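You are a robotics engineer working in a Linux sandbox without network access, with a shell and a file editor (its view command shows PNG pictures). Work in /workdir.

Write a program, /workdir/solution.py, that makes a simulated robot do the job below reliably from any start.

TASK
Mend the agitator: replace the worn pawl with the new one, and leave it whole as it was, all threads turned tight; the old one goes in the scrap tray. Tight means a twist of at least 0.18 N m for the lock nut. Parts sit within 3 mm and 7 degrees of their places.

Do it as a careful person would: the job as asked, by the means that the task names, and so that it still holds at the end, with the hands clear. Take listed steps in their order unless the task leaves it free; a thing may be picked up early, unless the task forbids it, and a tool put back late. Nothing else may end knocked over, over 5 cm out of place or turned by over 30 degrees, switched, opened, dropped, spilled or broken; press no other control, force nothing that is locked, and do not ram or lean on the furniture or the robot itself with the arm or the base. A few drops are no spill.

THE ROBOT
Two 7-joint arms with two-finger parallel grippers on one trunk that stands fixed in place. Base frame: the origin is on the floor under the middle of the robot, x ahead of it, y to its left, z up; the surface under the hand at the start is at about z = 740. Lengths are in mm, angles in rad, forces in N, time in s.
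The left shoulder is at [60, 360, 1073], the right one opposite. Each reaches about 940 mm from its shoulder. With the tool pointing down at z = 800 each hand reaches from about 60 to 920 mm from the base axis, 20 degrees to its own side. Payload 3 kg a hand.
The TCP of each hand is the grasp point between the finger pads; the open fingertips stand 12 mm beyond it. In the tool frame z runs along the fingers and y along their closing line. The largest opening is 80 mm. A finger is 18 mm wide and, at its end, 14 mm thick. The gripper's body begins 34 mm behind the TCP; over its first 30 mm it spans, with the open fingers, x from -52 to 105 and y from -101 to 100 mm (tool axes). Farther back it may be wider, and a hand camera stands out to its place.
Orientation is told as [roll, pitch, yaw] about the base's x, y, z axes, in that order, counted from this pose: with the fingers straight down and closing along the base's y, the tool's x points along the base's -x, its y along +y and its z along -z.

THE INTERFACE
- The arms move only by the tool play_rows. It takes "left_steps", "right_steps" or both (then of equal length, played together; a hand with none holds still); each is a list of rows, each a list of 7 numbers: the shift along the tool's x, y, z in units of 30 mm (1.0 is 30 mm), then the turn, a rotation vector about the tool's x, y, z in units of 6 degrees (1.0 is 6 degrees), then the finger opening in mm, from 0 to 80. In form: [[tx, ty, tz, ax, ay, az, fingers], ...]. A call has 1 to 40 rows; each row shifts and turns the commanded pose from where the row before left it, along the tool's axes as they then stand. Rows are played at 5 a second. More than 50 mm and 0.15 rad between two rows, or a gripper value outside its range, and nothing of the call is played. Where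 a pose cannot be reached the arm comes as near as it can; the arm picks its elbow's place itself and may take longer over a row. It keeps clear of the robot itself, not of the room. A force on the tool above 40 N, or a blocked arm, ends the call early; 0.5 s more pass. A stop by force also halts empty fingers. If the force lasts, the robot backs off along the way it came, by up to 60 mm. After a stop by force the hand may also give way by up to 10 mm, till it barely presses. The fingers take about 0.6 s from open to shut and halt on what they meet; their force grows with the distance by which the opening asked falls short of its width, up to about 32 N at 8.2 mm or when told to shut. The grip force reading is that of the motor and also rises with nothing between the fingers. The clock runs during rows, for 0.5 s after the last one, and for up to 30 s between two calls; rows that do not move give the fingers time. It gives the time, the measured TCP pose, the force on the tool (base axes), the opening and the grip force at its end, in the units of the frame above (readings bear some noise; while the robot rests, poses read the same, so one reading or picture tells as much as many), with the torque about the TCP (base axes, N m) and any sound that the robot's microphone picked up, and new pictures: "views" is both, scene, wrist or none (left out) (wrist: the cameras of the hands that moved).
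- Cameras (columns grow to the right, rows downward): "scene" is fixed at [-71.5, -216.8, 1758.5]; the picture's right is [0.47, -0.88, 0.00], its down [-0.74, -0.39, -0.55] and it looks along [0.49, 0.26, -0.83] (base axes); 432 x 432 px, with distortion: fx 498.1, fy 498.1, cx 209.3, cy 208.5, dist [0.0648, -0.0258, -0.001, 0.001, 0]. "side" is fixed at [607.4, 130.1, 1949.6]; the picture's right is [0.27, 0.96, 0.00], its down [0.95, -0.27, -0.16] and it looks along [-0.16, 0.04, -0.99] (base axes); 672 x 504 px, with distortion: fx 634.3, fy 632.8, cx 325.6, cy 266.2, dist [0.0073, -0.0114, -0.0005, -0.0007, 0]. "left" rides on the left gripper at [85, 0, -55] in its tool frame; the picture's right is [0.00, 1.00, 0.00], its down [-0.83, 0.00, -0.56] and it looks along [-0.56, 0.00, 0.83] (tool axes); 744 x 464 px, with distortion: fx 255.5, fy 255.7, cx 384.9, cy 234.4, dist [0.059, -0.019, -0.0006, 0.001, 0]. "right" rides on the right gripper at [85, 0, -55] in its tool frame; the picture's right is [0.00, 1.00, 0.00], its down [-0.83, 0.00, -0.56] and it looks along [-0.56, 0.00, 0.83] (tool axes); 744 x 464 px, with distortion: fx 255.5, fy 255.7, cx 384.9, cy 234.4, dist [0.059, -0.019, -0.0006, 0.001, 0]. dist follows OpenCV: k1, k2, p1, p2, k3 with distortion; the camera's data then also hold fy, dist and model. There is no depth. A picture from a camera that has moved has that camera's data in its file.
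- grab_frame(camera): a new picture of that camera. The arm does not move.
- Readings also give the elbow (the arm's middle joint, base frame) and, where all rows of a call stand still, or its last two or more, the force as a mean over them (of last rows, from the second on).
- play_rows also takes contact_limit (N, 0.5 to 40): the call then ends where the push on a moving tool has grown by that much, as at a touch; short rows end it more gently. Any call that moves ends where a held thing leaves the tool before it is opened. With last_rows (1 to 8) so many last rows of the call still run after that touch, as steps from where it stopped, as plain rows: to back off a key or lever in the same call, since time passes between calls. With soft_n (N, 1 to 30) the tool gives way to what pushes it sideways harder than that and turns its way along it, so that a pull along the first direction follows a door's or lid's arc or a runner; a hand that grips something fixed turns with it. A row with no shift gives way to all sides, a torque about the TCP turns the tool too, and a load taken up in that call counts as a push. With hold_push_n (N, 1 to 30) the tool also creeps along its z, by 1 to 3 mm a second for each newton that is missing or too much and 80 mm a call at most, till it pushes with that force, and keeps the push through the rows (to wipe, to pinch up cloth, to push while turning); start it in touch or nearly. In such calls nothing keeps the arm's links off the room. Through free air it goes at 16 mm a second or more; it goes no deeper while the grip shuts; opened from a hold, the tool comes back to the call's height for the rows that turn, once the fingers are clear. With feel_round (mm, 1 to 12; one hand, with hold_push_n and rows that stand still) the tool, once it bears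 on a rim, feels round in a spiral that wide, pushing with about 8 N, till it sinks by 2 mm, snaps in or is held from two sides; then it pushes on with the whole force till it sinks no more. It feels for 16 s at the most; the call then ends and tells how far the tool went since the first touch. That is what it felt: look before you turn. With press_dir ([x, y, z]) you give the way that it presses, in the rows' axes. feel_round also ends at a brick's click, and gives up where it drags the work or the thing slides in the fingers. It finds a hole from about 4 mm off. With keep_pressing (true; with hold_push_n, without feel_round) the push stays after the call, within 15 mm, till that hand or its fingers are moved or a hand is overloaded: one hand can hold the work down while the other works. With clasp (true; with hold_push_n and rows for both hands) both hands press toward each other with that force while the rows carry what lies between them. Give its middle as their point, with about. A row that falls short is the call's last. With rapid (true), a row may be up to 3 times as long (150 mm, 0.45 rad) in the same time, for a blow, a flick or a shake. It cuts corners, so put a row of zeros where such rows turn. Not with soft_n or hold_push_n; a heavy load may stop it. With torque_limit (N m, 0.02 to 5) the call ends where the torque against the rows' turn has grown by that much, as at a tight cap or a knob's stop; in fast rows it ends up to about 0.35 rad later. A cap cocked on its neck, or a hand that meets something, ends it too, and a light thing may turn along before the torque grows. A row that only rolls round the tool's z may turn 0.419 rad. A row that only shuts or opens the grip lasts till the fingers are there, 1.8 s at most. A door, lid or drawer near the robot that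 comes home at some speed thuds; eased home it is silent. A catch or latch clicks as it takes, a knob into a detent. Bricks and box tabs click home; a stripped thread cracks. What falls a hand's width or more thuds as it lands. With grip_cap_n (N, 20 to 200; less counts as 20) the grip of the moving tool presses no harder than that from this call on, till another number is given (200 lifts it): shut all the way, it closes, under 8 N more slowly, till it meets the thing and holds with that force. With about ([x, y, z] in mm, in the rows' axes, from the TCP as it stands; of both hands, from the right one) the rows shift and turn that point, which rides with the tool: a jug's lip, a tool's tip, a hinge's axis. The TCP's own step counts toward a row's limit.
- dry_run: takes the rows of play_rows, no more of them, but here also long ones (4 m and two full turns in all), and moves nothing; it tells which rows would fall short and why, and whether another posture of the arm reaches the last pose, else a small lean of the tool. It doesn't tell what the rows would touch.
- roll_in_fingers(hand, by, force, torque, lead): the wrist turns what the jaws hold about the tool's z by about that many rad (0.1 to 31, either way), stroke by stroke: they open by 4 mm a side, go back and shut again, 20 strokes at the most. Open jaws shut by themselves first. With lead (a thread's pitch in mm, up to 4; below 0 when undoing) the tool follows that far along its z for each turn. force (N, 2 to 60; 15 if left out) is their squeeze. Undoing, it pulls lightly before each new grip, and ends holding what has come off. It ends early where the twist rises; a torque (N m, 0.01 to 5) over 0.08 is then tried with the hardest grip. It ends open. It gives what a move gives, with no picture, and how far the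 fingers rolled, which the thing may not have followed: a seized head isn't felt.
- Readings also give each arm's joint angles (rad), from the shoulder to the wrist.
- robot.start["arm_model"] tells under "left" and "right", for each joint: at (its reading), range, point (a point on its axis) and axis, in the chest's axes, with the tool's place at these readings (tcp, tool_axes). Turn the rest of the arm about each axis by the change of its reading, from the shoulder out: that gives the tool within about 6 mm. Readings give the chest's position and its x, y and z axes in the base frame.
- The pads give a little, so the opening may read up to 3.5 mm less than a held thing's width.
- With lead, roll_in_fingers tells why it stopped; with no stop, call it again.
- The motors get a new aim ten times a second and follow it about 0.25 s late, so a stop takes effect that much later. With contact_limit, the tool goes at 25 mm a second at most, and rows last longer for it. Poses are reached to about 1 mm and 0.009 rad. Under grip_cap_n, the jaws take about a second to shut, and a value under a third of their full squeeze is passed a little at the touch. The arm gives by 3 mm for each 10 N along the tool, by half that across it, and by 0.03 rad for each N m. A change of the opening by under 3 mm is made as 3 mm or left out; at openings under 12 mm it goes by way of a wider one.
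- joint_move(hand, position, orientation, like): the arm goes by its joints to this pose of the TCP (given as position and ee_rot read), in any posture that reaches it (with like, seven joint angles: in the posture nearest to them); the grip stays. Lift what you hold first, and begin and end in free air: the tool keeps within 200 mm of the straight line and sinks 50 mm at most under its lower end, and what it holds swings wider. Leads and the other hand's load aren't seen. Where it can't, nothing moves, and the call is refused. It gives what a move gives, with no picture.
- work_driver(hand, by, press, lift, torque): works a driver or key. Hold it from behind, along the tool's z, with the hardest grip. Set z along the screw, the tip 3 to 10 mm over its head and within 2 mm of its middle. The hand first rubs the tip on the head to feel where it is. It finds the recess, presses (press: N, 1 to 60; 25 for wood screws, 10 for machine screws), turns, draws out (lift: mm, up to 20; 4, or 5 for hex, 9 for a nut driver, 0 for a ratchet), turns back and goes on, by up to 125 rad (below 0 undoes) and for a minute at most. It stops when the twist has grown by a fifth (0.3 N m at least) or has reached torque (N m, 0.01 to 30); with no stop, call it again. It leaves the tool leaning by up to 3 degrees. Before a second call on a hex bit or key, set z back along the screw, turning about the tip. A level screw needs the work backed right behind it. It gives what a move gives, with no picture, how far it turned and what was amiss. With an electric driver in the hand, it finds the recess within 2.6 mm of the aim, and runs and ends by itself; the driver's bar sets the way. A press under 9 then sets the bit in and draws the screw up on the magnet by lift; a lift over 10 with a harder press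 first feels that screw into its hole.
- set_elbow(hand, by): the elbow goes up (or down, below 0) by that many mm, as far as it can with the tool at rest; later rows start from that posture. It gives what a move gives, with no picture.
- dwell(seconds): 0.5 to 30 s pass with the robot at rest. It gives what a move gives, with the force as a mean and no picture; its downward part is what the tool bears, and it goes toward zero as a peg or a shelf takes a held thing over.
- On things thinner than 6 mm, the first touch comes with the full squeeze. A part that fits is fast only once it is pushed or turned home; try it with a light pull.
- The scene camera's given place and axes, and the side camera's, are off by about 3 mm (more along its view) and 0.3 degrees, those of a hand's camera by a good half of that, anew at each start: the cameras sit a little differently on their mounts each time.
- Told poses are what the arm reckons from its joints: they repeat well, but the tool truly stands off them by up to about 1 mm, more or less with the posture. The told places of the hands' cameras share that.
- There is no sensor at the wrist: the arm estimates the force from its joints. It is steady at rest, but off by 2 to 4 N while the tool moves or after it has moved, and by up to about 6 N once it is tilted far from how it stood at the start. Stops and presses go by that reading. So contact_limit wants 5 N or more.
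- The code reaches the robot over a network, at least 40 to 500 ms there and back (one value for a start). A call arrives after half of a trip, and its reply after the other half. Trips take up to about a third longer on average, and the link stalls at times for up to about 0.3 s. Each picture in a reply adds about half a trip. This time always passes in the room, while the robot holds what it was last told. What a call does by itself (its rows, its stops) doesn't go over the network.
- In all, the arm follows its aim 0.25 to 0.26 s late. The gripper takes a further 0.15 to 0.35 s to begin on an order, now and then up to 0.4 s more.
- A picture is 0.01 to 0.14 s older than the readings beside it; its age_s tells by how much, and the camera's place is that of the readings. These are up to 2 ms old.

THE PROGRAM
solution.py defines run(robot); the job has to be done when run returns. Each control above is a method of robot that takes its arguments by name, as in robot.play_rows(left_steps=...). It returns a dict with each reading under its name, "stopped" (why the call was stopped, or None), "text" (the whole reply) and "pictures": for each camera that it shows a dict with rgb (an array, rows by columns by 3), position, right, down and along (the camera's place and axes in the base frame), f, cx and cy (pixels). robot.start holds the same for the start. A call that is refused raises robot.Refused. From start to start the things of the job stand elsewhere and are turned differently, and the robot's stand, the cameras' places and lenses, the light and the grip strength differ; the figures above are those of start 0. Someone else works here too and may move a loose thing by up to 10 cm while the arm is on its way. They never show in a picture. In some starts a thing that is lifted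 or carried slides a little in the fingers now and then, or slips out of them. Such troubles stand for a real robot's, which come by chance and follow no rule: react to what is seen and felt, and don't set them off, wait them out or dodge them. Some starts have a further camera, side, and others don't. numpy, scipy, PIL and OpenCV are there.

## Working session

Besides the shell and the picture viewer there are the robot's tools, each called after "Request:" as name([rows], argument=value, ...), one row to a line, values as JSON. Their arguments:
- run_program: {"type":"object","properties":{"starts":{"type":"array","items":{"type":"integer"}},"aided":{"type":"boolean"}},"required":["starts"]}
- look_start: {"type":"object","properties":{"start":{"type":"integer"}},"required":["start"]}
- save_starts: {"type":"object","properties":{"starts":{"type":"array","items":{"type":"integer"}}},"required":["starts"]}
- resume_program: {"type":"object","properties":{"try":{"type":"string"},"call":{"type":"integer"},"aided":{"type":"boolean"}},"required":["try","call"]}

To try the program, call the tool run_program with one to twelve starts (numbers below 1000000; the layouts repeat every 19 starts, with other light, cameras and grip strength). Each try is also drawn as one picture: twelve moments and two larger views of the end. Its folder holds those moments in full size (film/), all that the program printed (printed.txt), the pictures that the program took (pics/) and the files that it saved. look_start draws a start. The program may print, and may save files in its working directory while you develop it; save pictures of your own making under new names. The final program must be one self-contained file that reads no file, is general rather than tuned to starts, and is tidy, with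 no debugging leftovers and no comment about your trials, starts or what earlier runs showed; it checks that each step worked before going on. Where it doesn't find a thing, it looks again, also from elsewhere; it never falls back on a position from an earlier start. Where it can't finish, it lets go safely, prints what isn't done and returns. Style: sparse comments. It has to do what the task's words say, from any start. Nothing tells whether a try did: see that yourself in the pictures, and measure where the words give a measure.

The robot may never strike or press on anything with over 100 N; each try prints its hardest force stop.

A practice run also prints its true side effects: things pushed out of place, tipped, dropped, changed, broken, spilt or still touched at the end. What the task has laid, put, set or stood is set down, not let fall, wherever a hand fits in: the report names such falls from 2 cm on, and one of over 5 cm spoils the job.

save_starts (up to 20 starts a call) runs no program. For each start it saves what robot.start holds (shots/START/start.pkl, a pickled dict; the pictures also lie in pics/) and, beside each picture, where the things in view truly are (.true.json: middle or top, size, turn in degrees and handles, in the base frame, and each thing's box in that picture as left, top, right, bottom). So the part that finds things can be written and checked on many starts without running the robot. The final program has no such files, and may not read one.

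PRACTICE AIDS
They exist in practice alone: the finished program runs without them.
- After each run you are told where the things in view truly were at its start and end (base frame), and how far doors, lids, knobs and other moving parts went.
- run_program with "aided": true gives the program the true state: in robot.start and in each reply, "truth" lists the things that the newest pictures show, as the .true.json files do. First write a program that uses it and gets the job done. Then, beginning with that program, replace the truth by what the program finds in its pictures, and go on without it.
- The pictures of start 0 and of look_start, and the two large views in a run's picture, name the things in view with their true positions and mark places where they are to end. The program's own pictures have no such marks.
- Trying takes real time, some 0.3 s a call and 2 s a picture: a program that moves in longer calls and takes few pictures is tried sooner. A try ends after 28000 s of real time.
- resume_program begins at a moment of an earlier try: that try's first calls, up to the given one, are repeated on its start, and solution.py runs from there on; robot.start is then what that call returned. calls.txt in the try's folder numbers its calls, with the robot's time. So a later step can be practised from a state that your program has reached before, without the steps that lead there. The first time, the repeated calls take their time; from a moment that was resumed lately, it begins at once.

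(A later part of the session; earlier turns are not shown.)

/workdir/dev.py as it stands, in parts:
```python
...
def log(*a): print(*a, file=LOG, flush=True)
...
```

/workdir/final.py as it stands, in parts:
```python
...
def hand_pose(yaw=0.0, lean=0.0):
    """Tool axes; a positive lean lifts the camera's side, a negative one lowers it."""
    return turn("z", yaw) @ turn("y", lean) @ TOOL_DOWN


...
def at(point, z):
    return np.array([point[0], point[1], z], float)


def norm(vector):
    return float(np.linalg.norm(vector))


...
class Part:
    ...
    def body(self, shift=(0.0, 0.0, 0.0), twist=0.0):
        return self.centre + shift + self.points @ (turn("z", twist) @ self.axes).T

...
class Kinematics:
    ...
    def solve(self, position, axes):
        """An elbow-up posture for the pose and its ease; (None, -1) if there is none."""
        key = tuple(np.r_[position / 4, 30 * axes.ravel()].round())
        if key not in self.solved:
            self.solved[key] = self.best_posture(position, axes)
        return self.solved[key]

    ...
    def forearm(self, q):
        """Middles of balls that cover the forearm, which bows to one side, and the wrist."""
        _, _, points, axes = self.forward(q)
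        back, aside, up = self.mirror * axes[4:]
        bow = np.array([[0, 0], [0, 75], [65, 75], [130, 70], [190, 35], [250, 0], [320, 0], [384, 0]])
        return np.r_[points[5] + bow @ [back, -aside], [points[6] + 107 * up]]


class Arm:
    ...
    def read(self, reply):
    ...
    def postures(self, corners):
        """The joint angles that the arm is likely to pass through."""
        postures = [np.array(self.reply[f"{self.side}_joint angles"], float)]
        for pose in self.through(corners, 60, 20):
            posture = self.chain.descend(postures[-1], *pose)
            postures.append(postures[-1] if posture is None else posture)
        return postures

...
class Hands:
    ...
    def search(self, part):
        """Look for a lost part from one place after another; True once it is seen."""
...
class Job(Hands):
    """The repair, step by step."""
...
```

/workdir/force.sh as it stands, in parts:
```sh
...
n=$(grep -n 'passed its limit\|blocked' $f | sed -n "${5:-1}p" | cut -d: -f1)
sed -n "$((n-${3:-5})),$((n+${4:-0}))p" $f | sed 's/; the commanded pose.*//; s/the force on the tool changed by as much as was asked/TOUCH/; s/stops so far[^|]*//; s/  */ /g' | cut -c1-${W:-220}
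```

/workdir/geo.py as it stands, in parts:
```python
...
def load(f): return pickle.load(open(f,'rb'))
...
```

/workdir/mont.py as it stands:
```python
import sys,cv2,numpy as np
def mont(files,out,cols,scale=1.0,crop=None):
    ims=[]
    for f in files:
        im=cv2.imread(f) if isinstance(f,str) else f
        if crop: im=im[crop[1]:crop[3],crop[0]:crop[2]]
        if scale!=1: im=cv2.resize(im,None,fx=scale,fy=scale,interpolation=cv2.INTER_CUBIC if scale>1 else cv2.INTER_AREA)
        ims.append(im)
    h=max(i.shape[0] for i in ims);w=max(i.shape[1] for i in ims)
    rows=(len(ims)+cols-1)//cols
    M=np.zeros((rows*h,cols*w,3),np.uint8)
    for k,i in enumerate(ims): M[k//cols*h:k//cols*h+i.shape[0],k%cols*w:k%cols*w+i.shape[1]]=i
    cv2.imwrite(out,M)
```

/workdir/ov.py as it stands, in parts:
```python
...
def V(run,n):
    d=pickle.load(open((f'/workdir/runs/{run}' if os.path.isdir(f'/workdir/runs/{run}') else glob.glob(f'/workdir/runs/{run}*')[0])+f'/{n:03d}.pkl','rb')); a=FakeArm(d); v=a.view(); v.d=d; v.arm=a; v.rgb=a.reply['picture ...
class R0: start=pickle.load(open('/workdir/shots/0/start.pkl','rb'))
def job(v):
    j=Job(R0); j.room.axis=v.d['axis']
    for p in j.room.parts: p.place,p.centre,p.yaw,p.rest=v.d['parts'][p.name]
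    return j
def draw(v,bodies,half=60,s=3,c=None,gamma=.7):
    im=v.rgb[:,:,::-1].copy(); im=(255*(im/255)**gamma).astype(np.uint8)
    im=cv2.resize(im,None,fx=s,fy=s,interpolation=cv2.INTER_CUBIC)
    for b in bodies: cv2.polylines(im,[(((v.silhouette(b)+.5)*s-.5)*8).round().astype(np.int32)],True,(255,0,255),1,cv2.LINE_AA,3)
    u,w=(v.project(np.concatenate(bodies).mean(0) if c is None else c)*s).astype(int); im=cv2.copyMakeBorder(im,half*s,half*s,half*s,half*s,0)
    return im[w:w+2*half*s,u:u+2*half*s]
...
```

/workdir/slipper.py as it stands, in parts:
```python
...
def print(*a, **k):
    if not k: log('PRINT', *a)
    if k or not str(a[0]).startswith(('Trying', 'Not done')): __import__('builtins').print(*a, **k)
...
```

Request:
run_program(starts=[0,1,2,3,4,6,7,8,9,10,12,16], aided=true)

```text
start 0: the program ran to its end; ended at 1803 s after 877 calls; force stops 0; side effects: ag pawl worn was dropped, not set down; picture: runs/027_start0/film.png
truly, at the start (base frame, mm): new pawl middle [352.0, -161.0, 748.0], turned -77.0 degrees; agitator auger middle [460.0, 110.0, 883.0], turned -90.0 degrees; softener cap middle [460.0, 110.0, 952.0], turned -90.0 degrees; scrap tray top [649.0, -118.0, 744.0], turned -112.0 degrees; scrap tray middle [649.0, -118.0, 754.0], turned -112.0 degrees
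truly, at the end (base frame, mm): new pawl middle [434.0, 110.0, 858.0], turned -180.0 degrees; agitator auger middle [460.0, 110.0, 883.0], turned -120.0 degrees; softener cap middle [460.0, 110.0, 952.0], turned -89.0 degrees; worn pawl middle [653.0, -120.0, 750.0], turned 160.0 degrees; scrap tray top [649.0, -118.0, 744.0], turned -112.0 degrees
The agitator is mended.

start 1: the program ran to its end; ended at 751 s after 328 calls; force stops 0; side effects: ag pawl on the floor; picture: runs/027_start1/film.png
truly, at the start (base frame, mm): new pawl middle [565.0, -59.0, 748.0], turned 7.0 degrees; agitator auger middle [660.0, 160.0, 883.0], turned -90.0 degrees; softener cap middle [660.0, 160.0, 952.0], turned -90.0 degrees; scrap tray top [861.0, -110.0, 744.0], turned -67.0 degrees
truly, at the end (base frame, mm): new pawl middle [-198.0, 549.0, 6.0], turned -90.0 degrees; ratchet pawl middle [660.0, 134.0, 858.0], turned -90.0 degrees; ratchet pawl middle [686.0, 160.0, 858.0], turned 0.0 degrees; ratchet pawl middle [660.0, 186.0, 858.0], turned 90.0 degrees; pawl retainer middle [540.0, 660.0, 750.0], turned -30.0 degrees; agitator auger middle [601.0, 539.0, 786.0], turned -90.0 degrees; lock nut middle [539.0, 356.0, 748.0], turned -141.0 degrees; softener cap middle [630.0, 390.0, 770.0], turned -90.0 degrees; worn pawl middle [865.0, -110.0, 752.0], turned 110.0 degrees; scrap tray top [862.0, -110.0, 744.0], turned -67.0 degrees
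Stopped: the new pawl could not be found.

start 2: the program ran to its end; ended at 1046 s after 482 calls; force stops 0; side effects: none; picture: runs/027_start2/film.png
truly, at the start (base frame, mm): new pawl middle [460.0, 172.0, 748.0], turned -27.0 degrees; agitator auger middle [660.0, 260.0, 883.0], turned -90.0 degrees; softener cap middle [660.0, 260.0, 952.0], turned -90.0 degrees; scrap tray top [684.0, 23.0, 744.0], turned -17.0 degrees; scrap tray middle [684.0, 23.0, 754.0], turned -17.0 degrees
truly, at the end (base frame, mm): new pawl middle [634.0, 260.0, 858.0], turned 180.0 degrees; agitator auger middle [660.0, 259.0, 883.0], turned -73.0 degrees; softener cap middle [660.0, 260.0, 952.0], turned -30.0 degrees; worn pawl middle [685.0, 22.0, 750.0], turned 60.0 degrees; scrap tray top [684.0, 23.0, 744.0], turned -17.0 degrees
The agitator is mended.

start 3: the program ran to its end; ended at 798 s after 379 calls; force stops 0; side effects: ag pawl worn on the floor; ag pawl worn was dropped, not set down; picture: runs/027_start3/film.png
truly, at the start (base frame, mm): new pawl middle [575.0, 1.0, 748.0], turned 112.0 degrees; agitator auger middle [560.0, 160.0, 883.0], turned -90.0 degrees; softener cap middle [560.0, 160.0, 952.0], turned -90.0 degrees; scrap tray top [503.0, -96.0, 744.0], turned -84.0 degrees; scrap tray middle [503.0, -96.0, 754.0], turned -84.0 degrees
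truly, at the end (base frame, mm): 
Stopped: the worn pawl could not be found.

start 4: the program ran to its end; ended at 756 s after 383 calls; force stops 0; side effects: ag retainer on the floor; picture: runs/027_start4/film.png
truly, at the start (base frame, mm): new pawl middle [427.0, -99.0, 748.0], turned 122.0 degrees; agitator auger middle [610.0, 210.0, 883.0], turned -90.0 degrees; softener cap middle [610.0, 210.0, 952.0], turned -90.0 degrees; scrap tray top [677.0, -43.0, 744.0], turned 119.0 degrees; scrap tray middle [677.0, -43.0, 754.0], turned 119.0 degrees
truly, at the end (base frame, mm): new pawl middle [427.0, -99.0, 748.0], turned 122.0 degrees; ratchet pawl middle [610.0, 184.0, 858.0], turned -90.0 degrees; ratchet pawl middle [636.0, 210.0, 858.0], turned 0.0 degrees; ratchet pawl middle [610.0, 236.0, 858.0], turned 91.0 degrees; agitator auger middle [602.0, 599.0, 786.0], turned -90.0 degrees; lock nut middle [510.0, 509.0, 748.0], turned -121.0 degrees; softener cap middle [570.0, 420.0, 770.0], turned -90.0 degrees; worn pawl middle [584.0, 210.0, 858.0], turned -180.0 degrees; scrap tray top [677.0, -43.0, 744.0], turned 119.0 degrees
Stopped: the retainer could not be made out.

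start 6: the program ran to its end; ended at 650 s after 307 calls; force stops 0; side effects: none; picture: runs/027_start6/film.png
truly, at the start (base frame, mm): new pawl middle [580.0, 107.0, 748.0], turned -48.0 degrees; agitator auger middle [610.0, 260.0, 883.0], turned -90.0 degrees; softener cap middle [610.0, 260.0, 952.0], turned -90.0 degrees; scrap tray top [590.0, -93.0, 744.0], turned -2.0 degrees; agitator base middle [610.0, 260.0, 847.0], turned -90.0 degrees
truly, at the end (base frame, mm): new pawl middle [584.0, 260.0, 858.0], turned -180.0 degrees; ratchet pawl middle [610.0, 234.0, 858.0], turned -90.0 degrees; ratchet pawl middle [636.0, 260.0, 858.0], turned 0.0 degrees; ratchet pawl middle [610.0, 286.0, 858.0], turned 90.0 degrees; pawl retainer middle [610.0, 261.0, 877.0], turned -95.0 degrees; agitator auger middle [625.0, 440.0, 786.0], turned -128.0 degrees; lock nut middle [510.0, 570.0, 748.0], turned -92.0 degrees; softener cap middle [555.0, 502.0, 770.0], turned -82.0 degrees; worn pawl middle [590.0, -94.0, 752.0], turned -100.0 degrees; scrap tray top [590.0, -93.0, 744.0], turned -2.0 degrees
Stopped: the auger could not be gripped.

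start 7: the program ran to its end; ended at 767 s after 391 calls; force stops 0; side effects: ag pawl worn on the floor; ag pawl worn was dropped, not set down; picture: runs/027_start7/film.png
truly, at the start (base frame, mm): new pawl middle [593.0, -22.0, 748.0], turned -7.0 degrees; agitator auger middle [660.0, 310.0, 883.0], turned -90.0 degrees; softener cap middle [660.0, 310.0, 952.0], turned -90.0 degrees; scrap tray top [727.0, 94.0, 744.0], turned -60.0 degrees
truly, at the end (base frame, mm): new pawl middle [593.0, -22.0, 748.0], turned -7.0 degrees; ratchet pawl middle [660.0, 284.0, 858.0], turned -90.0 degrees; ratchet pawl middle [686.0, 310.0, 858.0], turned 0.0 degrees; ratchet pawl middle [660.0, 336.0, 858.0], turned 90.0 degrees; pawl retainer middle [510.0, 630.0, 750.0], turned -60.0 degrees; agitator auger middle [665.0, 663.0, 786.0], turned -90.0 degrees; lock nut middle [540.0, 510.0, 748.0], turned -130.0 degrees; softener cap middle [630.0, 540.0, 770.0], turned -90.0 degrees; worn pawl middle [222.0, 194.0, 6.0], turned -39.0 degrees; scrap tray top [727.0, 94.0, 744.0], turned -60.0 degrees
Stopped: the worn pawl could not be found.

start 8: the program ran to its end; ended at 751 s after 303 calls; force stops 0; side effects: none; picture: runs/027_start8/film.png
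truly, at the start (base frame, mm): new pawl middle [820.0, 2.0, 748.0], turned -148.0 degrees; agitator auger middle [760.0, 210.0, 883.0], turned -90.0 degrees; softener cap middle [760.0, 210.0, 952.0], turned -90.0 degrees; scrap tray top [706.0, -110.0, 744.0], turned -147.0 degrees
truly, at the end (base frame, mm): new pawl middle [854.0, 66.0, 748.0], turned -144.0 degrees; ratchet pawl middle [760.0, 184.0, 858.0], turned -90.0 degrees; ratchet pawl middle [786.0, 210.0, 858.0], turned 0.0 degrees; ratchet pawl middle [760.0, 236.0, 858.0], turned 90.0 degrees; pawl retainer middle [631.0, 570.0, 750.0], turned -59.0 degrees; agitator auger middle [749.0, 570.0, 786.0], turned -93.0 degrees; lock nut middle [629.0, 480.0, 748.0], turned -93.0 degrees; softener cap middle [718.0, 420.0, 770.0], turned -90.0 degrees; worn pawl middle [707.0, -107.0, 752.0], turned 120.0 degrees; scrap tray top [706.0, -110.0, 744.0], turned -147.0 degrees
Stopped: the new pawl could not be gripped.

start 9: the program ran to its end; ended at 1163 s after 454 calls; force stops 0; side effects: none; picture: runs/027_start9/film.png
truly, at the start (base frame, mm): new pawl middle [525.0, -64.0, 748.0], turned 104.0 degrees; agitator auger middle [610.0, 160.0, 883.0], turned -90.0 degrees; softener cap middle [610.0, 160.0, 952.0], turned -90.0 degrees; scrap tray top [684.0, -19.0, 744.0], turned -180.0 degrees; agitator base middle [610.0, 160.0, 847.0], turned -90.0 degrees; scrap tray middle [684.0, -19.0, 754.0], turned -180.0 degrees
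truly, at the end (base frame, mm): new pawl middle [584.0, 160.0, 858.0], turned 180.0 degrees; agitator auger middle [611.0, 160.0, 883.0], turned -90.0 degrees; softener cap middle [610.0, 160.0, 952.0], turned -96.0 degrees; worn pawl middle [683.0, -31.0, 752.0], turned -101.0 degrees; scrap tray top [684.0, -19.0, 744.0], turned -180.0 degrees
The agitator is mended.

start 10: the program ran to its end; ended at 161 s after 116 calls; force stops 0; side effects: ag cup on the floor; picture: runs/027_start10/film.png
truly, at the start (base frame, mm): new pawl middle [573.0, -141.0, 748.0], turned -61.0 degrees; agitator auger middle [760.0, 110.0, 883.0], turned -90.0 degrees; softener cap middle [760.0, 110.0, 952.0], turned -90.0 degrees; scrap tray top [823.0, -106.0, 744.0], turned 166.0 degrees
truly, at the end (base frame, mm): new pawl middle [573.0, -141.0, 748.0], turned -61.0 degrees; agitator auger middle [760.0, 110.0, 883.0], turned -90.0 degrees; lock nut middle [760.0, 110.0, 937.0], turned -90.0 degrees; softener cap middle [-2100.0, 812.0, 29.0], turned 175.0 degrees; scrap tray top [823.0, -106.0, 744.0], turned 166.0 degrees
Stopped: the cap could not be found.

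start 12: the program ran to its end; ended at 744 s after 335 calls; force stops 1, the hardest at 40 N; side effects: none; picture: runs/027_start12/film.png
truly, at the start (base frame, mm): new pawl middle [400.0, 72.0, 748.0], turned -169.0 degrees; agitator auger middle [560.0, 110.0, 883.0], turned -90.0 degrees; softener cap middle [560.0, 110.0, 952.0], turned -90.0 degrees; scrap tray top [561.0, -195.0, 744.0], turned -99.0 degrees; scrap tray middle [561.0, -195.0, 754.0], turned -99.0 degrees; agitator base middle [560.0, 110.0, 847.0], turned -90.0 degrees
truly, at the end (base frame, mm): new pawl middle [400.0, 72.0, 748.0], turned -169.0 degrees; ratchet pawl middle [560.0, 84.0, 858.0], turned -90.0 degrees; ratchet pawl middle [586.0, 110.0, 858.0], turned 0.0 degrees; ratchet pawl middle [560.0, 136.0, 858.0], turned 90.0 degrees; pawl retainer middle [480.0, 239.0, 755.0], turned -113.0 degrees; agitator auger middle [480.0, 571.0, 786.0], turned -90.0 degrees; lock nut middle [570.0, 450.0, 748.0], turned -62.0 degrees; softener cap middle [541.0, 330.0, 770.0], turned -90.0 degrees; worn pawl middle [534.0, 110.0, 858.0], turned -180.0 degrees; scrap tray top [561.0, -195.0, 744.0], turned -99.0 degrees
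Stopped: the retainer could not be found.

start 16: the program ran to its end; ended at 973 s after 506 calls; force stops 1, the hardest at 40 N; side effects: ag pawl worn was dropped, not set down; picture: runs/027_start16/film.png
truly, at the start (base frame, mm): new pawl middle [423.0, -5.0, 748.0], turned 131.0 degrees; agitator auger middle [510.0, 160.0, 883.0], turned -90.0 degrees; softener cap middle [510.0, 160.0, 952.0], turned -90.0 degrees; scrap tray top [479.0, -151.0, 744.0], turned -11.0 degrees; agitator base middle [510.0, 160.0, 847.0], turned -90.0 degrees
truly, at the end (base frame, mm): new pawl middle [423.0, -5.0, 748.0], turned 131.0 degrees; ratchet pawl middle [510.0, 134.0, 858.0], turned -90.0 degrees; ratchet pawl middle [536.0, 160.0, 858.0], turned 0.0 degrees; ratchet pawl middle [510.0, 186.0, 858.0], turned 90.0 degrees; pawl retainer middle [391.0, 509.0, 750.0], turned -82.0 degrees; agitator auger middle [401.0, 298.0, 790.0], turned 3.0 degrees; lock nut middle [510.0, 540.0, 748.0], turned -111.0 degrees; softener cap middle [530.0, 448.0, 770.0], turned -128.0 degrees; scrap tray top [479.0, -151.0, 744.0], turned -11.0 degrees
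Stopped: the worn pawl could not be found.
```

```bash
cd /workdir && cat > drops.py <<'E'
import glob,re,sys,numpy as np
KEY={'cap':'softener cap','auger':'agitator auger','retainer':'pawl retainer'}
for f in sorted(sum([glob.glob(f'runs/{r}*/log.txt') for r in sys.argv[1:]],[])):
    L=open(f).read().split('\n'); A=None; out=[]; key=None
    for i,l in enumerate(L):
        m=re.search(r'truth softener cap \[(.*?)\]',l)
        if m and A is None: A=np.array(eval(m[1]))*[1,1,0]+[0,0,740]
        m=re.match(r'  #\d+ (\d+)s \w \w+ \[(.*?)\]',l)
        if m: p=np.array(m[2].split(),float)
        nat=l.startswith('  #') and 'left the tool' in l
        if l.startswith('TOSS') or nat:
            nm=next((re.search(r'Dropped the (.*) slipped',x)[1] for x in L[i:i+6] if 'Dropped the' in x),'?'); key=KEY.get(nm,nm)
            ts=[re.search(r'\[(.*?)\] \S+ (\d+)',x) for x in L[i:i+90] if x.startswith('      truth '+key)]
            land=f'{(np.array(eval(ts[0][1]))-A).round().astype(int).tolist()} t{ts[0][2]}' if ts else '?'
            out.append(f'\n   L{i} {"NAT " if nat else ""}{nm} {(p-A).round().astype(int).tolist()} -> {land}:'.replace(', ',','))
        if not out: continue
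        m=re.match(r'\* examine (\w+) tumbled (\w+) pic (\d+) (.*?) (table|lost|seat) .* tilt (\d+)(?: ERR \[(.*?)\] (\S+) ttilt (\d+))?',l)
        if m and KEY.get(m[4],m[4])==key:
            if m[5]=='lost': out.append(f'MISS@{m[3]}')
            elif m[1]=='False': out.append(f'?@{m[3]}')
            else: out.append(f'{m[6]}' if m[9] and abs(int(m[6])-int(m[9]))<20 else f'WRONG{m[6]}/{m[9]}@{m[3]}')
        if l.startswith('* close_on False'): out.append('nogrip')
        if l.startswith('* relocate'): out.append('>')
        if l.startswith('* search DONE False'): out.append('notfound')
        if l.startswith('!! travel Unreach'): out.append('U')
        if 'passed its limit' in l or 'blocked' in l: out.append('FORCE')
        if l.startswith('TAKEN') and key and KEY.get(l.split(' ttilt')[0][6:],l.split(' ttilt')[0][6:])==key:
            out.append('OK' if 'worn' in l or 'ttilt 0 ' in l and ('pawl' not in l or re.search(r'yawerr -?\d ',l)) else 'BAD '+l.strip()); key=None
        if l.startswith(('PRINT Stopped','Traceback','PRINT The hands')): out.append(l.strip()[6:150])
    print(f[5:-8],' '.join(out))
E
python drops.py 027
```

```text
027_start0 
   L182 worn pawl [188,-229,157] -> [127,-123,6] t90: 90 OK 
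   L279 new pawl [-30,0,151] -> [-26,0,118] t0: notfound OK 
   L372 new pawl [-36,0,155] -> [-179,-9,6] t90: 90 > 180 U U 
   L501 new pawl [-123,-227,338] -> [330,-87,6] t90: 90 > MISS@70 90 > 180 > 90 > 0 OK 
   L880 lock nut [0,0,247] -> [0,0,204] t0: ?@112 MISS@115 MISS@118 MISS@128 notfound OK 
   L1098 cap [0,1,270] -> [0,0,213] t0: notfound OK
027_start1 
   L78 NAT lock nut [-120,200,30] -> [-121,196,8] t0: 0 
   L191 worn pawl [156,-222,97] -> [28,-199,8] t0: 0 OK 
   L293 new pawl [-62,1,338] -> [-858,389,-734] t90: notfound notfound Stopped: the new pawl could not be found.
027_start10 
   L41 NAT cap [-21,112,238] -> [-3000,714,-711] t90: notfound notfound Stopped: the cap could not be found.
027_start12 
   L99 auger [0,-1,234] -> [-81,461,87] t1: notfound OK 
   L213 retainer [-104,157,140] -> [-80,129,15] t12: FORCE MISS@34 MISS@38 notfound nogrip nogrip notfound Stopped: the retainer could not be found.
027_start16 
   L100 auger [0,1,203] -> ?: notfound OK 
   L188 auger [-48,262,161] -> [-109,138,50] t168: MISS@36 180 
   L332 worn pawl [-62,0,151] -> [-25,0,119] t57: MISS@53 notfound OK 
   L453 worn pawl [-62,-1,276] -> [-463,-10,-686] t0: notfound nogrip nogrip notfound Stopped: the worn pawl could not be found.
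027_start2 
   L135 retainer [0,3,200] -> [-1,0,137] t0: notfound OK 
   L254 worn pawl [-29,-87,149] -> [-205,-68,6] t90: 90 OK 
   L310 worn pawl [24,-236,60] -> [-89,-162,6] t90: 90 OK 
   L411 new pawl [-135,-51,66] -> [-172,-78,6] t90: 90 > 0 OK
027_start3 
   L100 auger [-1,0,203] -> ?: notfound OK 
   L186 auger [-18,167,248] -> ?: WRONG180/0@32 
   L234 retainer [-40,94,227] -> ?: WRONG140/None@38 
   L293 worn pawl [-61,-1,152] -> ?: notfound nogrip nogrip notfound Stopped: the worn pawl could not be found.
027_start4 
   L104 auger [0,0,287] -> [-9,389,86] t0: notfound OK 
   L216 retainer [-54,82,227] -> ?: MISS@40 MISS@48 MISS@54 MISS@62 MISS@69 MISS@74 MISS@82 MISS@87 Stopped: the retainer could not be made out.
027_start6 
   L44 cap [-40,219,84] -> [-38,220,30] t0: 0 
   L121 auger [-9,95,315] -> [15,180,46] t180: MISS@20 180 
   L189 retainer [-10,313,62] -> [-15,317,10] t0: 0 
   L246 worn pawl [-30,0,152] -> ?: notfound OK Stopped: the auger could not be gripped.
027_start7 
   L136 retainer [0,2,255] -> ?: MISS@29 MISS@35 notfound OK 
   L329 worn pawl [-61,-1,211] -> [-438,-116,-734] t90: notfound nogrip nogrip notfound Stopped: the worn pawl could not be found.
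027_start8 
   L104 auger [0,-1,234] -> [-1,0,143] t0: notfound OK 
   L205 retainer [1,2,169] -> [0,0,137] t0: MISS@31 MISS@35 MISS@41 notfound OK Stopped: the new pawl could not be gripped.
027_start9 
   L169 worn pawl [-55,0,151] -> [-35,5,123] t0: notfound OK 
   L302 new pawl [-82,-223,45] -> [-81,-225,8] t0: 0 
   L351 new pawl [-77,-223,45] -> [-78,-222,8] t0: 0 > OK 
   L562 NAT cap [-22,125,239] -> [8,226,29] t90: 90 > 0
```

```bash
cd /workdir && cat > swl.py <<'E'
import glob,re,sys,numpy as np
for f in sorted(sum([glob.glob(f'runs/{r}*/log.txt') for r in sys.argv[1:]],[])):
    L=open(f).read().split('\n'); out=[]; part=None
    for i,l in enumerate(L):
        m=re.match(r'\* inspect True (\w+) yaw (\S+) lean (\S+) (.*?) (table|seat)',l)
        if m: part=f'{m[4]}/{m[5][0]} {m[1][0]} y{m[2]}'
        m=re.match(r'  #\d+ (\d+)s (\w) join \[(.*?)\] y(\S+) l(\S+) w(\S+)',l)
        if m and float(m[6])<60 and not (22<float(m[6])<23.5 and False):
            prev=[x for x in L[max(0,i-14):i] if x.startswith(('* close_on True','* put_','* scrap','* fit','* relocate','* take_off'))]
            if prev and prev[-1].startswith('* close_on True'): out.append(part+f'>y{m[4]}'+('(DRY)' if any('DRY' in x for x in L[i-5:i]) else ''))
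    print(f[5:-8],' | '.join(out))
E
python swl.py 024 025
```

```text
024_start40 
024_start42 new pawl/t r y60>y-0
024_start46 new pawl/t l y-60>y-0
024_start48 new pawl/t r y120>y0
024_start50 
024_start51 
024_start52 worn pawl/s r y-0>y60 | new pawl/t r y61>y0
024_start53 
024_start54 worn pawl/s r y-0>y80
024_start55 worn pawl/s r y-1>y100 | new pawl/t r y85>y-1
024_start56 new pawl/t r y49>y37 | new pawl/t r y49>y-0 | new pawl/t r y142>y142 | new pawl/t r y-38>y-0 | new pawl/t r y-179>y-0 | new pawl/t r y-112>y-0
024_start65 new pawl/t l y-60>y0
025_start53 
025_start54 worn pawl/s r y-0>y80
025_start57 new pawl/t r y103>y-0 | new pawl/t r y99>y0
025_start58 new pawl/t r y-173>y-0 | new pawl/t r y-173>y157
025_start59 
025_start60 
025_start61 new pawl/t r y60>y0
025_start62 
025_start63 new pawl/t r y131>y-0
025_start64 new pawl/t l y-61>y-1
025_start66 
025_start67 new pawl/t r y119>y0 | retainer/t l y210>y-0(DRY) | retainer/t l y210>y90(DRY)
```

```bash
cd /workdir && cat > t2.py <<'E'
from ov import *
import re
for run in ['024_start42','024_start46','024_start48','024_start52','024_start54','024_start55','024_start65','025_start57','025_start58','025_start61','025_start63','025_start64','025_start67']:
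    L=open(f'runs/{run}/log.txt').read().split('\n'); st=int(run.split('start')[1]); j=None
    pat=r'  #\d+ (\d+)s (\w) (\w+) \[(.*?)\] y(\S+) l(\S+) w(\S+) F.*? q\[(.*?)\]'
    for i,l in enumerate(L):
        if l.startswith('* close_on True'):
            rows=[re.match(pat,x) for x in L[i:i+14]]; rows=[m for m in rows if m]
            k=next((k for k,m in enumerate(rows[:5]) if m[3]=='join' and float(m[7])<25),None)
            if k is None: continue
            R0.start=pickle.load(open(f'shots/{st%19}/start.pkl','rb')); j=j or Job(R0)
            m0=[m for m in [re.match(pat,x) for x in L[i-3:i]] if m][-1]; m1=rows[min(k+2,len(rows)-1)]
            arm=j.left if m0[2]=='l' else j.right
            P=lambda m:(np.array(m[4].split(),float),hand_pose(float(m[5]),float(m[6])),np.array(m[8].split(),float))
            p0,a0,q0=P(m0); p1,a1,q1=P(m1)
            arm.aim,arm.aim_axes=p0,a0; arm.reply={f'{arm.side}_joint angles':q0}
            qs=arm.postures([(at(p0,900),a0),(at(p1,max(p1[2],900)),a1),(p1,a1)])
            print(run[4:],m0[2],f'y{m0[5]}>{m1[5]}',q0.round(1),'pred',qs[-1].round(1),'%.2f'%min(map(arm.chain.ease,qs)),'got',q1.round(1))
E
python t2.py
```

```text
start42 r y60>-0 [ 0.6  0.7  0.1  2.   2.1  0.2 -2.4] pred [ 1.8  1.2 -1.1  1.6  0.8  0.6  0.6] 0.50 got [ 1.1  0.7 -0.2  1.6 -0.7  0.6  1.5]
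start46 l y-60>-0 [ 0.2  0.5  0.   2.2  1.8  0.4 -2.5] pred [ 0.9  0.6 -0.6  2.1  1.2  0.  -0.6] 0.53 got [ 0.5  0.5 -0.4  2.1 -0.7 -0.1  0.9]
start48 r y120>-0 [ 0.2  0.7  0.1  2.   0.7  0.8 -2.4] pred [ 1.4  1.1 -0.9  1.5  0.7  0.5  0.4] 0.61 got [ 0.8  0.8 -0.2  1.5 -0.6  0.4  1.2]
start52 r y0>60 [ 1.   0.5 -0.2  2.  -1.   0.4  1.8] pred [-0.5  0.5  0.6  2.6 -0.6 -0.  -0.4] 0.28 got [ 0.4  0.3  0.1  2.5  1.4  0.2 -1.9]
start52 r y61>0 [ 0.1  0.8  0.3  1.9  1.3  0.2 -2.1] pred [ 2.   1.  -1.2  2.1  0.9  0.4  0.4] 0.48 got [ 1.   0.4 -0.2  2.1 -1.   0.4  1.8]
start54 r y-0>80 [ 1.1  0.6 -0.2  1.9 -1.   0.5  1.8] pred [-0.7  0.6  0.9  2.5 -0.8  0.1 -0.5] 0.28 got [ 0.4  0.3  0.1  2.5  1.1  0.3 -2. ]
start55 r y-1>100 [ 1.1  0.6 -0.2  1.9 -0.9  0.5  1.8] pred [-0.5  0.8  0.9  2.3 -0.8  0.4 -0.8] 0.28 got [ 0.4  0.4  0.1  2.3  0.7  0.4 -1.9]
start55 r y85>-1 [ 1.3  0.4 -0.4  2.5  2.2  0.5 -2.6] pred [ 1.5  0.7 -0.4  1.7  2.7 -0.5 -1.9] 0.09 got [ 1.1  0.5 -0.2  2.  -0.9  0.5  1.8]
start65 l y-60>-0 [ 0.2  0.5  0.1  2.2  1.8  0.4 -2.5] pred [ 0.9  0.6 -0.6  2.1  1.1  0.  -0.6] 0.52 got [ 0.5  0.5 -0.4  2.1 -0.7 -0.1  1. ]
start57 r y99>-0 [-0.1  0.4  0.2  2.6  1.2  0.6 -2.8] pred [ 1.8  0.6 -0.8  2.   2.9 -0.3 -2. ] 0.00 got [ 1.8  0.4 -0.8  2.3 -0.7  0.4  1.7]
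start58 r y-173>157 [ 0.4  1.1  0.   1.1  0.1  1.5 -2.9] pred [ 1.4  0.9 -0.9  2.1 -1.1  0.2 -0.8] 0.63 got [ 0.7  0.6 -0.1  2.  -1.6  0.7 -0.7]
start61 r y60>-0 [ 0.   0.8  0.5  2.2 -0.  -0.3 -0.7] pred [ 1.8  1.1 -1.   1.6  0.6  0.5  0.7] 0.28 got [ 0.9  0.7  0.   1.6 -0.9  0.7  1.6]
start63 r y131>-0 [ 0.5  1.   0.2  1.4  0.6  0.9 -2.1] pred [ 1.7  1.2 -1.1  1.4  0.6  0.7  0.8] 0.52 got [ 0.9  0.8  0.   1.4 -0.8  0.7  1.5]
start64 l y-61>0 [-0.3  0.5 -0.2  2.3  1.2  0.8 -2.7] pred [ 0.5  0.3 -0.3  2.2  2.5 -0.1 -2.2] 0.38 got [ 0.6  0.3 -0.5  2.6 -0.2 -0.3  0.4]
start67 r y119>-0 [ 0.1  0.7  0.2  2.   0.7  0.8 -2.4] pred [ 1.4  1.1 -0.9  1.5  0.7  0.5  0.4] 0.61 got [ 0.7  0.8  0.   1.5 -0.8  0.5  1.3]
start67 l y-150>90 [ 0.6  0.6 -0.4  2.2 -2.1  0.3 -0.3] pred [ 0.5  0.6 -0.4  1.4  1.   1.3  1.4] 0.41 got [0.1 0.6 0.2 1.4 0.7 1.1 1.5]
```

```bash
cd /workdir && cat > t3.py <<'E'
from ov import *
import re
pat=r'  #\d+ (\d+)s (\w) (\w+) \[(.*?)\] y(\S+) l(\S+) w(\S+) F.*? q\[(.*?)\]'
P=lambda m:(np.array(m[4].split(),float),hand_pose(float(m[5]),float(m[6])),np.array(m[8].split(),float))
for f in sorted(glob.glob('runs/02[12]_*/log.txt')):
    run=f[5:-8]; L=open(f).read().split('\n'); st=int(run.split('start')[1]); j=None
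    for i,l in enumerate(L):
        if l.startswith('* close_on True') and 'new pawl' in ''.join(x for x in L[i-12:i] if x.startswith('* inspect')):
            rows=[re.match(pat,x) for x in L[i:i+10]]; rows=[m for m in rows if m]
            if any(m[3]=='join' for m in rows[:4]) or len(rows)<4: continue
            R0.start=pickle.load(open(f'shots/{st%19}/start.pkl','rb')); j=j or Job(R0)
            m0=[m for m in [re.match(pat,x) for x in L[i-3:i]] if m][-1]; m1=rows[2]
            arm=j.left if m0[2]=='l' else j.right
            p0,a0,q0=P(m0); p1,a1,q1=P(m1)
            if abs(float(m0[5]))<45: continue
            arm.aim,arm.aim_axes=p0,a0; arm.reply={f'{arm.side}_joint angles':q0}
            qs=arm.postures([(at(p0,860),a0),(at(p1,max(p1[2],860)),a1),(p1,a1)]); good=arm.chain.solve(p1,a1)[0]
            print(run[9:],m0[2],f'y{m0[5]}>{m1[5]}','pred',qs[-1].round(1),'got',q1.round(1),'off good %.1f'%np.abs(q1-good).max(),'fore err %.0f'%np.linalg.norm(arm.chain.forearm(q1)-arm.chain.forearm(qs[-1]),axis=1).max(), 'feel' if 'feel_round' in ''.join(L[i:i+14]) else '')
E
python t3.py
```

```text
1 r y-173>-0 pred [ 1.7  1.1 -1.1  1.7  0.8  0.5  0.5] got [ 1.7  1.1 -1.1  1.6  0.8  0.5  0.5] off good 1.7 fore err 42 
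10 r y119>-0 pred [ 1.4  1.1 -1.   1.5  0.7  0.5  0.4] got [ 1.4  1.2 -1.   1.5  0.8  0.5  0.4] off good 1.6 fore err 39 
14 r y-143>-90 pred [ 0.8  0.8 -0.5  1.7  1.1  0.8  1.2] got [ 0.8  0.9 -0.6  1.7  1.1  0.9  1.2] off good 0.8 fore err 31 
18 r y50>-0 pred [ 0.5  0.7  0.3  1.7  2.  -0.4 -1.7] got [ 1.8  1.1 -1.1  1.8  1.   0.5  0.3] off good 2.0 fore err 343 feel
2 r y153>-0 pred [ 1.6  1.3 -1.1  1.2  0.7  0.7  0.8] got [ 1.6  1.3 -1.1  1.2  0.7  0.7  0.7] off good 1.2 fore err 30 
3 r y112>151 pred [ 0.2  1.   0.3  1.3  0.   1.1 -2.3] got [ 0.2  1.   0.3  1.3  0.   1.1 -2.3] off good 0.2 fore err 28 
7 l y-61>-13 pred [-0.2  0.3  0.3  2.3  2.3  0.  -2.4] got [-0.2  0.3  0.3  2.3  2.3  0.  -2.5] off good 2.0 fore err 16 
7 r y-161>169 pred [ 0.3  0.8  0.3  1.6  0.2  1.2 -2.5] got [ 0.2  0.9  0.4  1.6  0.1  1.2 -2.5] off good 0.3 fore err 39 
9 r y59>-0 pred [ 0.9  0.6 -0.   1.7  2.3 -0.4 -1.9] got [ 1.9  1.2 -1.2  1.8  1.   0.6  0.4] off good 2.0 fore err 314 
24 l y-65>-65 pred [-0.6  0.9  0.1  1.4 -0.1  0.8 -1.6] got [-0.6  0.9  0.1  1.4 -0.1  0.8 -1.6] off good 0.1 fore err 16 
24 l y-64>-64 pred [ 0.   1.1 -0.6  1.3 -0.4  1.  -1.1] got [ 0.1  1.2 -0.7  1.3 -0.3  1.  -1.2] off good 0.8 fore err 33 
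24 l y-64>-55 pred [ 0.5  0.9 -0.6  1.8 -0.5  1.3 -0.7] got [ 0.7  1.  -0.7  1.9 -0.4  1.2 -0.8] off good 0.6 fore err 71 
24 l y-75>-105 pred [-0.9  0.8  0.3  1.7  0.1  1.2 -2.6] got [-1.2  0.9  0.6  1.7 -0.1  1.2 -2.4] off good 0.5 fore err 87 
24 l y-104>-103 pred [ 0.4  0.2 -0.1  2.6 -1.4  1.3 -0.4] got [ 1.8  1.2 -1.3  2.7 -0.1  0.5 -1.2] off good 1.5 fore err 405 
24 l y47>77 pred [-1.3  1.2  0.9  1.5 -0.2  1.4  0.9] got [-1.4  1.3  1.   1.5 -0.4  1.4  1. ] off good 0.9 fore err 48 
24 l y-105>-105 pred [-0.6  0.6  0.2  2.   0.4  1.  -2.6] got [-0.6  0.6  0.2  2.   0.4  1.  -2.6] off good 0.1 fore err 18 
25 l y132>-165 pred [-0.1  0.3  0.4  1.9  0.   1.2 -2.6] got [-0.1  0.3  0.4  1.9  0.1  1.2 -2.6] off good 0.4 fore err 24 
25 l y-128>173 pred [ 1.6  0.7 -0.8  2.2 -2.2  0.3 -0. ] got [ 2.   1.2 -1.1  2.5 -0.2 -0.5 -1.6] off good 2.0 fore err 220 
25 l y161>-169 pred [-1.   0.9  0.6  1.6 -0.6  1.4 -3.2] got [-1.   0.9  0.6  1.6 -0.6  1.4 -3.2] off good 0.3 fore err 35 
25 l y-51>57 pred [ 0.3  0.3 -0.6  2.4  0.3  0.5  0.4] got [ 0.6  0.3 -0.9  2.4  0.5  0.6  0.2] off good 1.0 fore err 45 
26 l y49>-21 pred [-0.9  0.6  0.2  1.9 -1.9 -0.4  1.2] got [-1.   0.8  0.5  1.6 -2.5 -0.6  1.5] off good 3.9 fore err 83 
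27 r y-146>-169 pred [ 0.8  1.3  0.3  0.8 -0.7  0.9 -2.1] got [ 0.8  1.3  0.3  0.8 -0.7  0.9 -2.1] off good 0.5 fore err 12 
27 l y-108>-124 pred [ 1.1  1.3 -1.3  2.1 -1.1 -0.  -0.6] got [ 1.1  1.4 -1.3  2.2 -0.2 -0.1 -1.4] off good 1.7 fore err 88 
28 l y-76>120 pred [ 0.4  0.5 -0.7  2.3  1.7  1.4  0.5] got [ 0.4  0.5 -0.7  2.3  1.7  1.4  0.5] off good 1.0 fore err 31 
28 l y-91>-121 pred [ 0.8  0.8 -0.8  2.2 -1.3  0.3 -0.6] got [ 1.1  1.1 -1.1  2.3 -0.3  0.  -1.3] off good 1.3 fore err 141 
29 l y-79>-80 pred [-0.6  0.9  0.5  1.6  0.2  0.7 -1.8] got [-0.7  1.   0.6  1.6  0.1  0.7 -1.7] off good 0.5 fore err 45 
29 l y-46>-46 pred [ 0.4  1.1 -0.4  1.3 -0.2  1.6 -0.6] got [ 0.5  1.1 -0.5  1.3 -0.1  1.6 -0.7] off good 0.4 fore err 31 
29 l y-46>-46 pred [-0.9  0.8  0.6  1.9  0.4  0.4 -1.7] got [-1.1  0.9  0.7  1.9  0.1  0.3 -1.5] off good 0.9 fore err 70 
29 l y-46>-46 pred [-0.9  0.8  0.6  1.9  0.4  0.4 -1.7] got [-1.1  0.9  0.7  1.9  0.1  0.3 -1.5] off good 0.9 fore err 68 
29 l y-46>-47 pred [-0.9  0.8  0.6  1.9  0.4  0.4 -1.7] got [-1.1  0.9  0.7  1.9  0.1  0.4 -1.5] off good 0.9 fore err 69 
29 l y-46>-45 pred [-0.4  0.7  0.3  1.9  1.   0.4 -1.9] got [-0.4  0.7  0.3  1.9  1.   0.4 -1.9] off good 0.1 fore err 4 
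30 l y-60>-60 pred [-0.1  0.5 -0.   2.1  0.   0.5 -1.2] got [-0.1  0.5 -0.   2.1  0.   0.5 -1.2] off good 0.0 fore err 21 
30 l y-60>-60 pred [-0.2  0.5 -0.   2.2  0.   0.5 -1.3] got [-0.2  0.5 -0.   2.2 -0.   0.4 -1.3] off good 0.1 fore err 10 
30 l y-90>-120 pred [-0.8  0.8  0.5  1.7  0.   1.1 -2.5] got [-1.   0.9  0.7  1.8 -0.2  1.1 -2.4] off good 0.6 fore err 69 
30 l y-129>-118 pred [ 0.9  0.5 -0.7  2.5 -1.7  0.8 -0.2] got [ 1.6  1.5 -1.1  2.6  0.4  0.  -1.6] off good 2.2 fore err 389 
30 l y-83>-83 pred [-0.9  0.7  0.4  1.9  0.4  0.9 -2.3] got [-1.1  0.8  0.7  1.9  0.1  0.8 -2.1] off good 0.5 fore err 55 
30 l y-82>28 pred [ 0.2  0.3 -0.4  2.1  0.2  0.8  0.2] got [ 0.6  0.4 -0.7  2.1  0.4  0.8  0.1] off good 0.8 fore err 69 
31 l y-56>101 pred [ 0.2  0.3 -0.5  2.5  1.4  1.4  0.4] got [ 0.3  0.3 -0.6  2.5  1.4  1.5  0.4] off good 0.7 fore err 20 
33 l y-149>102 pred [-0.   0.7 -0.4  2.1  1.4  1.5  0.4] got [ 0.1  0.7 -0.5  2.1  1.5  1.6  0.3] off good 0.7 fore err 26 
33 l y-105>-134 pred [-0.3  0.4  0.3  2.3 -0.3  0.4 -2.1] got [-0.3  0.5  0.3  2.3 -0.4  0.4 -2. ] off good 0.4 fore err 22 
33 l y-151>-151 pred [ 0.8  0.2 -0.5  2.6 -2.2  0.9 -0.3] got [ 1.6  1.2 -1.1  2.7  0.5 -0.6 -2. ] off good 2.7 fore err 384 
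34 l y178>-51 pred [ 0.1  0.6 -0.   1.7 -0.7  1.8 -0.6] got [ 0.5  0.7 -0.5  1.7 -0.5  1.7 -0.7] off good 0.4 fore err 79 
34 l y-138>-107 pred [ 0.2  0.8 -0.6  1.8 -1.2  0.4 -0.9] got [ 0.4  1.  -0.8  1.9 -0.8  0.2 -1.1] off good 0.6 fore err 81 
34 l y-107>-77 pred [-0.9  1.   0.4  1.4  0.2  1.  -2.1] got [-1.   1.   0.6  1.4  0.   1.  -1.9] off good 0.5 fore err 43 
34 l y-77>-77 pred [-0.9  1.   0.5  1.4  0.2  1.  -2. ] got [-1.   1.   0.6  1.4  0.1  1.  -2. ] off good 0.4 fore err 36 
34 l y-77>-53 pred [ 0.4  0.9 -0.5  1.5 -0.4  1.5 -0.8] got [ 0.6  1.  -0.7  1.5 -0.3  1.4 -0.9] off good 0.6 fore err 68 
34 l y78>48 pred [ 0.6  0.7 -0.8  2.2 -1.  -0.1  1.9] got [ 0.7  0.7 -0.8  2.3 -0.1 -0.1  1.1] off good 0.2 fore err 81 
34 l y48>49 pred [ 0.5  0.8 -0.7  2.1 -0.4  0.   1.4] got [ 0.6  0.8 -0.7  2.1 -0.   0.   1. ] off good 0.2 fore err 42 
34 l y-131>-132 pred [ 0.9  1.2 -1.1  2.1 -0.5 -0.2 -1.3] got [ 0.9  1.1 -1.   2.2 -0.  -0.2 -1.8] off good 1.8 fore err 53 
34 l y-128>-152 pred [-0.6  0.6  0.4  2.1 -0.5  0.6 -2.5] got [-0.6  0.6  0.5  2.1 -0.5  0.6 -2.5] off good 0.5 fore err 45 
34 l y-152>84 pred [-0.1  0.8 -0.5  1.7  1.1  1.9  0.5] got [-0.   0.8 -0.6  1.7  1.1  1.9  0.5] off good 0.8 fore err 28 
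34 l y-72>-72 pred [-0.4  0.5  0.3  2.2 -0.3  0.5 -1.1] got [-0.4  0.5  0.3  2.2 -0.3  0.5 -1.1] off good 0.3 fore err 21 
34 l y-163>-132 pred [ 1.1  1.2 -1.1  2.5 -0.3 -0.4 -1.5] got [ 0.9  1.  -0.8  2.4  0.4 -0.4 -2.3] off good 2.5 fore err 103 
34 l y-132>-132 pred [-0.3  0.8 -0.   1.5  0.3  1.4 -2.8] got [-0.4  0.8  0.   1.5  0.3  1.4 -2.8] off good 0.0 fore err 42 
35 l y-61>93 pred [-0.3  0.2 -0.3  2.5  1.1  1.5  0.3] got [ 0.2  0.3 -0.7  2.5  1.1  1.5  0.3] off good 0.7 fore err 51 
```

```bash
cd /workdir && sed -n '209,262p' runs/027_start12/log.txt | sed 's/; the commanded pose.*//; s/  */ /g; s/ q\[.*\]//' | cut -c1-200; python - <<'E'
from ov import *
ims=[]
for n in (32,33,34,37,38):
    v=V('027_start12',n); j=job(v); ims.append(draw(v,[j.retainer.body()],half=80,s=2,c=np.array([480,239,755.])))
mont(ims,'v/a.png',5,1)
E
```

```text
 #154 434s l play [559.9 112.2 889.4] y90 l43 w21.1 F[0.4 0.6 0.7] 
* close_on True [-6. -0. 10.5] (0.0cpu)
 #155 436s l play [559.9 112.2 909. ] y90 l43 w21.1 F[ 0.3 0.5 -1.4] 
 #156 439s l play [560.3 112.6 994.5] y90 l43 w21.1 F[ 1. 1.8 -0.4] 
 #158 443s l play [456.2 266.6 879.9] y72 l43 w31.2 F[1.1 1.1 0.1] heard: thud
TOSS retainer h=[-105. 155. 128.] t=443
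!! travel Dropped the retainer slipped out of the fingers
!! put_on_table Dropped the retainer slipped out of the fingers
!! take_off Dropped the retainer slipped out of the fingers
PRINT Trying again: the retainer slipped out of the fingers.
 #159 444s l play [456.6 266.4 880.1] y72 l43 w31.2 F[ 0.4 0.9 -0.1] 
 #160 446s l play [456.5 266.2 919.8] y71 l43 w31.2 F[ 1.5 1.9 -1. ] 
 #161 447s l play [ 457.2 266.5 1078.8] y71 l43 w31.2 F[ 1.2 1.2 -1.5] 
 #162 448s l play [ 457.2 266.2 1099.2] y71 l43 w31.2 F[ 1.4 1.8 -1.2] 
 #163 451s l join [ 379.8 520.1 1150.1] y0 l-0 w31.2 F[-0.4 0.6 -1.2] 
 #165 458s r play [ 455.2 263.8 1009.8] y0 l0 w80.1 F[-0.2 0.8 0.1] 
 #166 460s r play [ 455. 264. 1009.7] y0 l0 w80.1 F[-0.3 0.7 0. ] {'views': 'wrist'} 
 truth pawl retainer [480.0, 239.0, 755.0] -113.0 12
 pic 30 
* track retainer table [478.4 232.4 754.7] yaw 350 tilt 140 ERR [-1.6 -6.6 -0.3] 103 ttilt 12
* search DONE True ['retainer'] t=459.5 (0.2cpu)
 #167 462s r play [ 455.1 263.2 1078. ] y-0 l0 w80.1 F[0.2 0.2 0.3] 
 #168 462s r play [ 455. 264.2 1099.3] y0 l0 w80.1 F[0. 0.7 0.8] 
 #169 466s r join [ 379.4 -520.3 1149.9] y-0 l-0 w80.1 F[1.1 1.1 0.1] 
 #171 470s l play [488.8 210.3 918.5] y-60 l0 w80.1 F[ 1.5 0.6 -2.4] 
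 #172 471s l play [488.6 210.8 918.8] y-60 l-0 w80.1 F[ 1.1 0.6 -2.4] {'views': 'wrist'} 
 pic 31 
 #173 473s l play [510. 178.3 810.7] y-60 l0 w80.1 F[-2.7 0.2 0.1] stops so far: 1, the hardest at 40 N | stopped in row 4 (left hand): the force on the tool passed its limit at 40 N (the readings are
 #174 474s l play [509.9 178.2 810.9] y-60 l0 w80.1 F[-0.7 -0.2 -1.3] stops so far: 1, the hardest at 40 N
!! examine Unreachable the left hand could not get to [511. 177. 810.]
 #175 477s l play [ 511. 178. 1077.7] y-60 l0 w80.1 F[ 0.5 2.1 -2. ] stops so far: 1, the hardest at 40 N
 #176 478s l play [ 511.1 178.1 1100.1] y-60 l0 w80.1 F[ 1.2 1.3 -3.4] stops so far: 1, the hardest at 40 N
 #177 480s l join [ 380.2 520. 1150.2] y-0 l-0 w80.1 F[ 1.9 0.5 -1.5] stops so far: 1, the hardest at 40 N
 #179 488s r play [454.6 248.6 918.9] y150 l0 w80.1 F[-0.3 0.7 0.8] stops so far: 1, the hardest at 40 N
 #180 489s r play [454.6 248.6 919. ] y150 l0 w80.1 F[-0.2 0.7 0.9] {'views': 'wrist'} stops so far: 1, the hardest at 40 N
 pic 32 
 #181 490s r play [418.2 270.7 812.1] y150 l0 w80.1 F[0.3 0.4 0. ] stops so far: 1, the hardest at 40 N
 #182 491s r play [418.1 270.5 811.9] y150 l0 w80.1 F[0.7 0.4 0. ] {'views': 'wrist'} stops so far: 1, the hardest at 40 N
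 pic 33 
 #183 493s r play [476.3 236.3 812.5] y150 l-0 w80.1 F[ 0.6 1.7 -0.9] stops so far: 1, the hardest at 40 N
 #184 494s r play [476.6 235.9 812.2] y150 l0 w80.1 F[ 0.8 1.2 -1.2] {'views': 'wrist'} stops so far: 1, the hardest at 40 N
 pic 34 
* measure pics [33, 34] match 0.10 retainer table [478.5 232. 754.7] yaw 150 tilt 140 ERR [-1.5 -7. -0.3] -97 ttilt 12 (0.0cpu)
* measure pics [33, 34] match 0.44 retainer table [478.4 231.9 750. ] yaw 350 tilt 180 ERR [-1.6 -7.1 -5. ] 103 ttilt 12 (0.0cpu)
* measure pics [33, 34] match 0.38 retainer table [478.2 231.5 750. ] yaw 350 tilt 0 ERR [-1.8 -7.5 -5. ] 103 ttilt 12 (0.0cpu)
* miss DONE ['retainer'] t=493.6 (0.0cpu)
* examine False tumbled True pic 34 retainer lost [477.4 236.8 750. ] yaw 350 tilt 0 ERR [-2.6 -2.2 -5. ] 103 ttilt 12 (0.8cpu)
 #186 499s r play [ 477.6 236.3 1009.7] y-1 l-0 w80.1 F[ 0.2 1.4 -0.6] stops so far: 1, the hardest at 40 N
 #187 500s r play [ 477.8 236.5 1010.4] y-0 l-0 w80.1 F[ 0.2 1.3 -0.5] {'views': 'wrist'} stops so far: 1, the hardest at 40 N
 pic 35 
* track retainer table [478.4 228.8 750. ] yaw 350 tilt 180 ERR [ -1.6 -10.2 -5. ] 103 ttilt 12
* search DONE True ['retainer'] t=499.5 (0.1cpu)
 #189 506s r play [454.4 237.2 919.4] y160 l0 w80.1 F[0.5 1.3 1.6] stops so far: 1, the hardest at 40 N
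 #190 506s r play [454.5 237.3 919.9] y160 l-0 w80.1 F[0.5 1.3 1.6] {'views': 'wrist'} stops so far: 1, the hardest at 40 N
```

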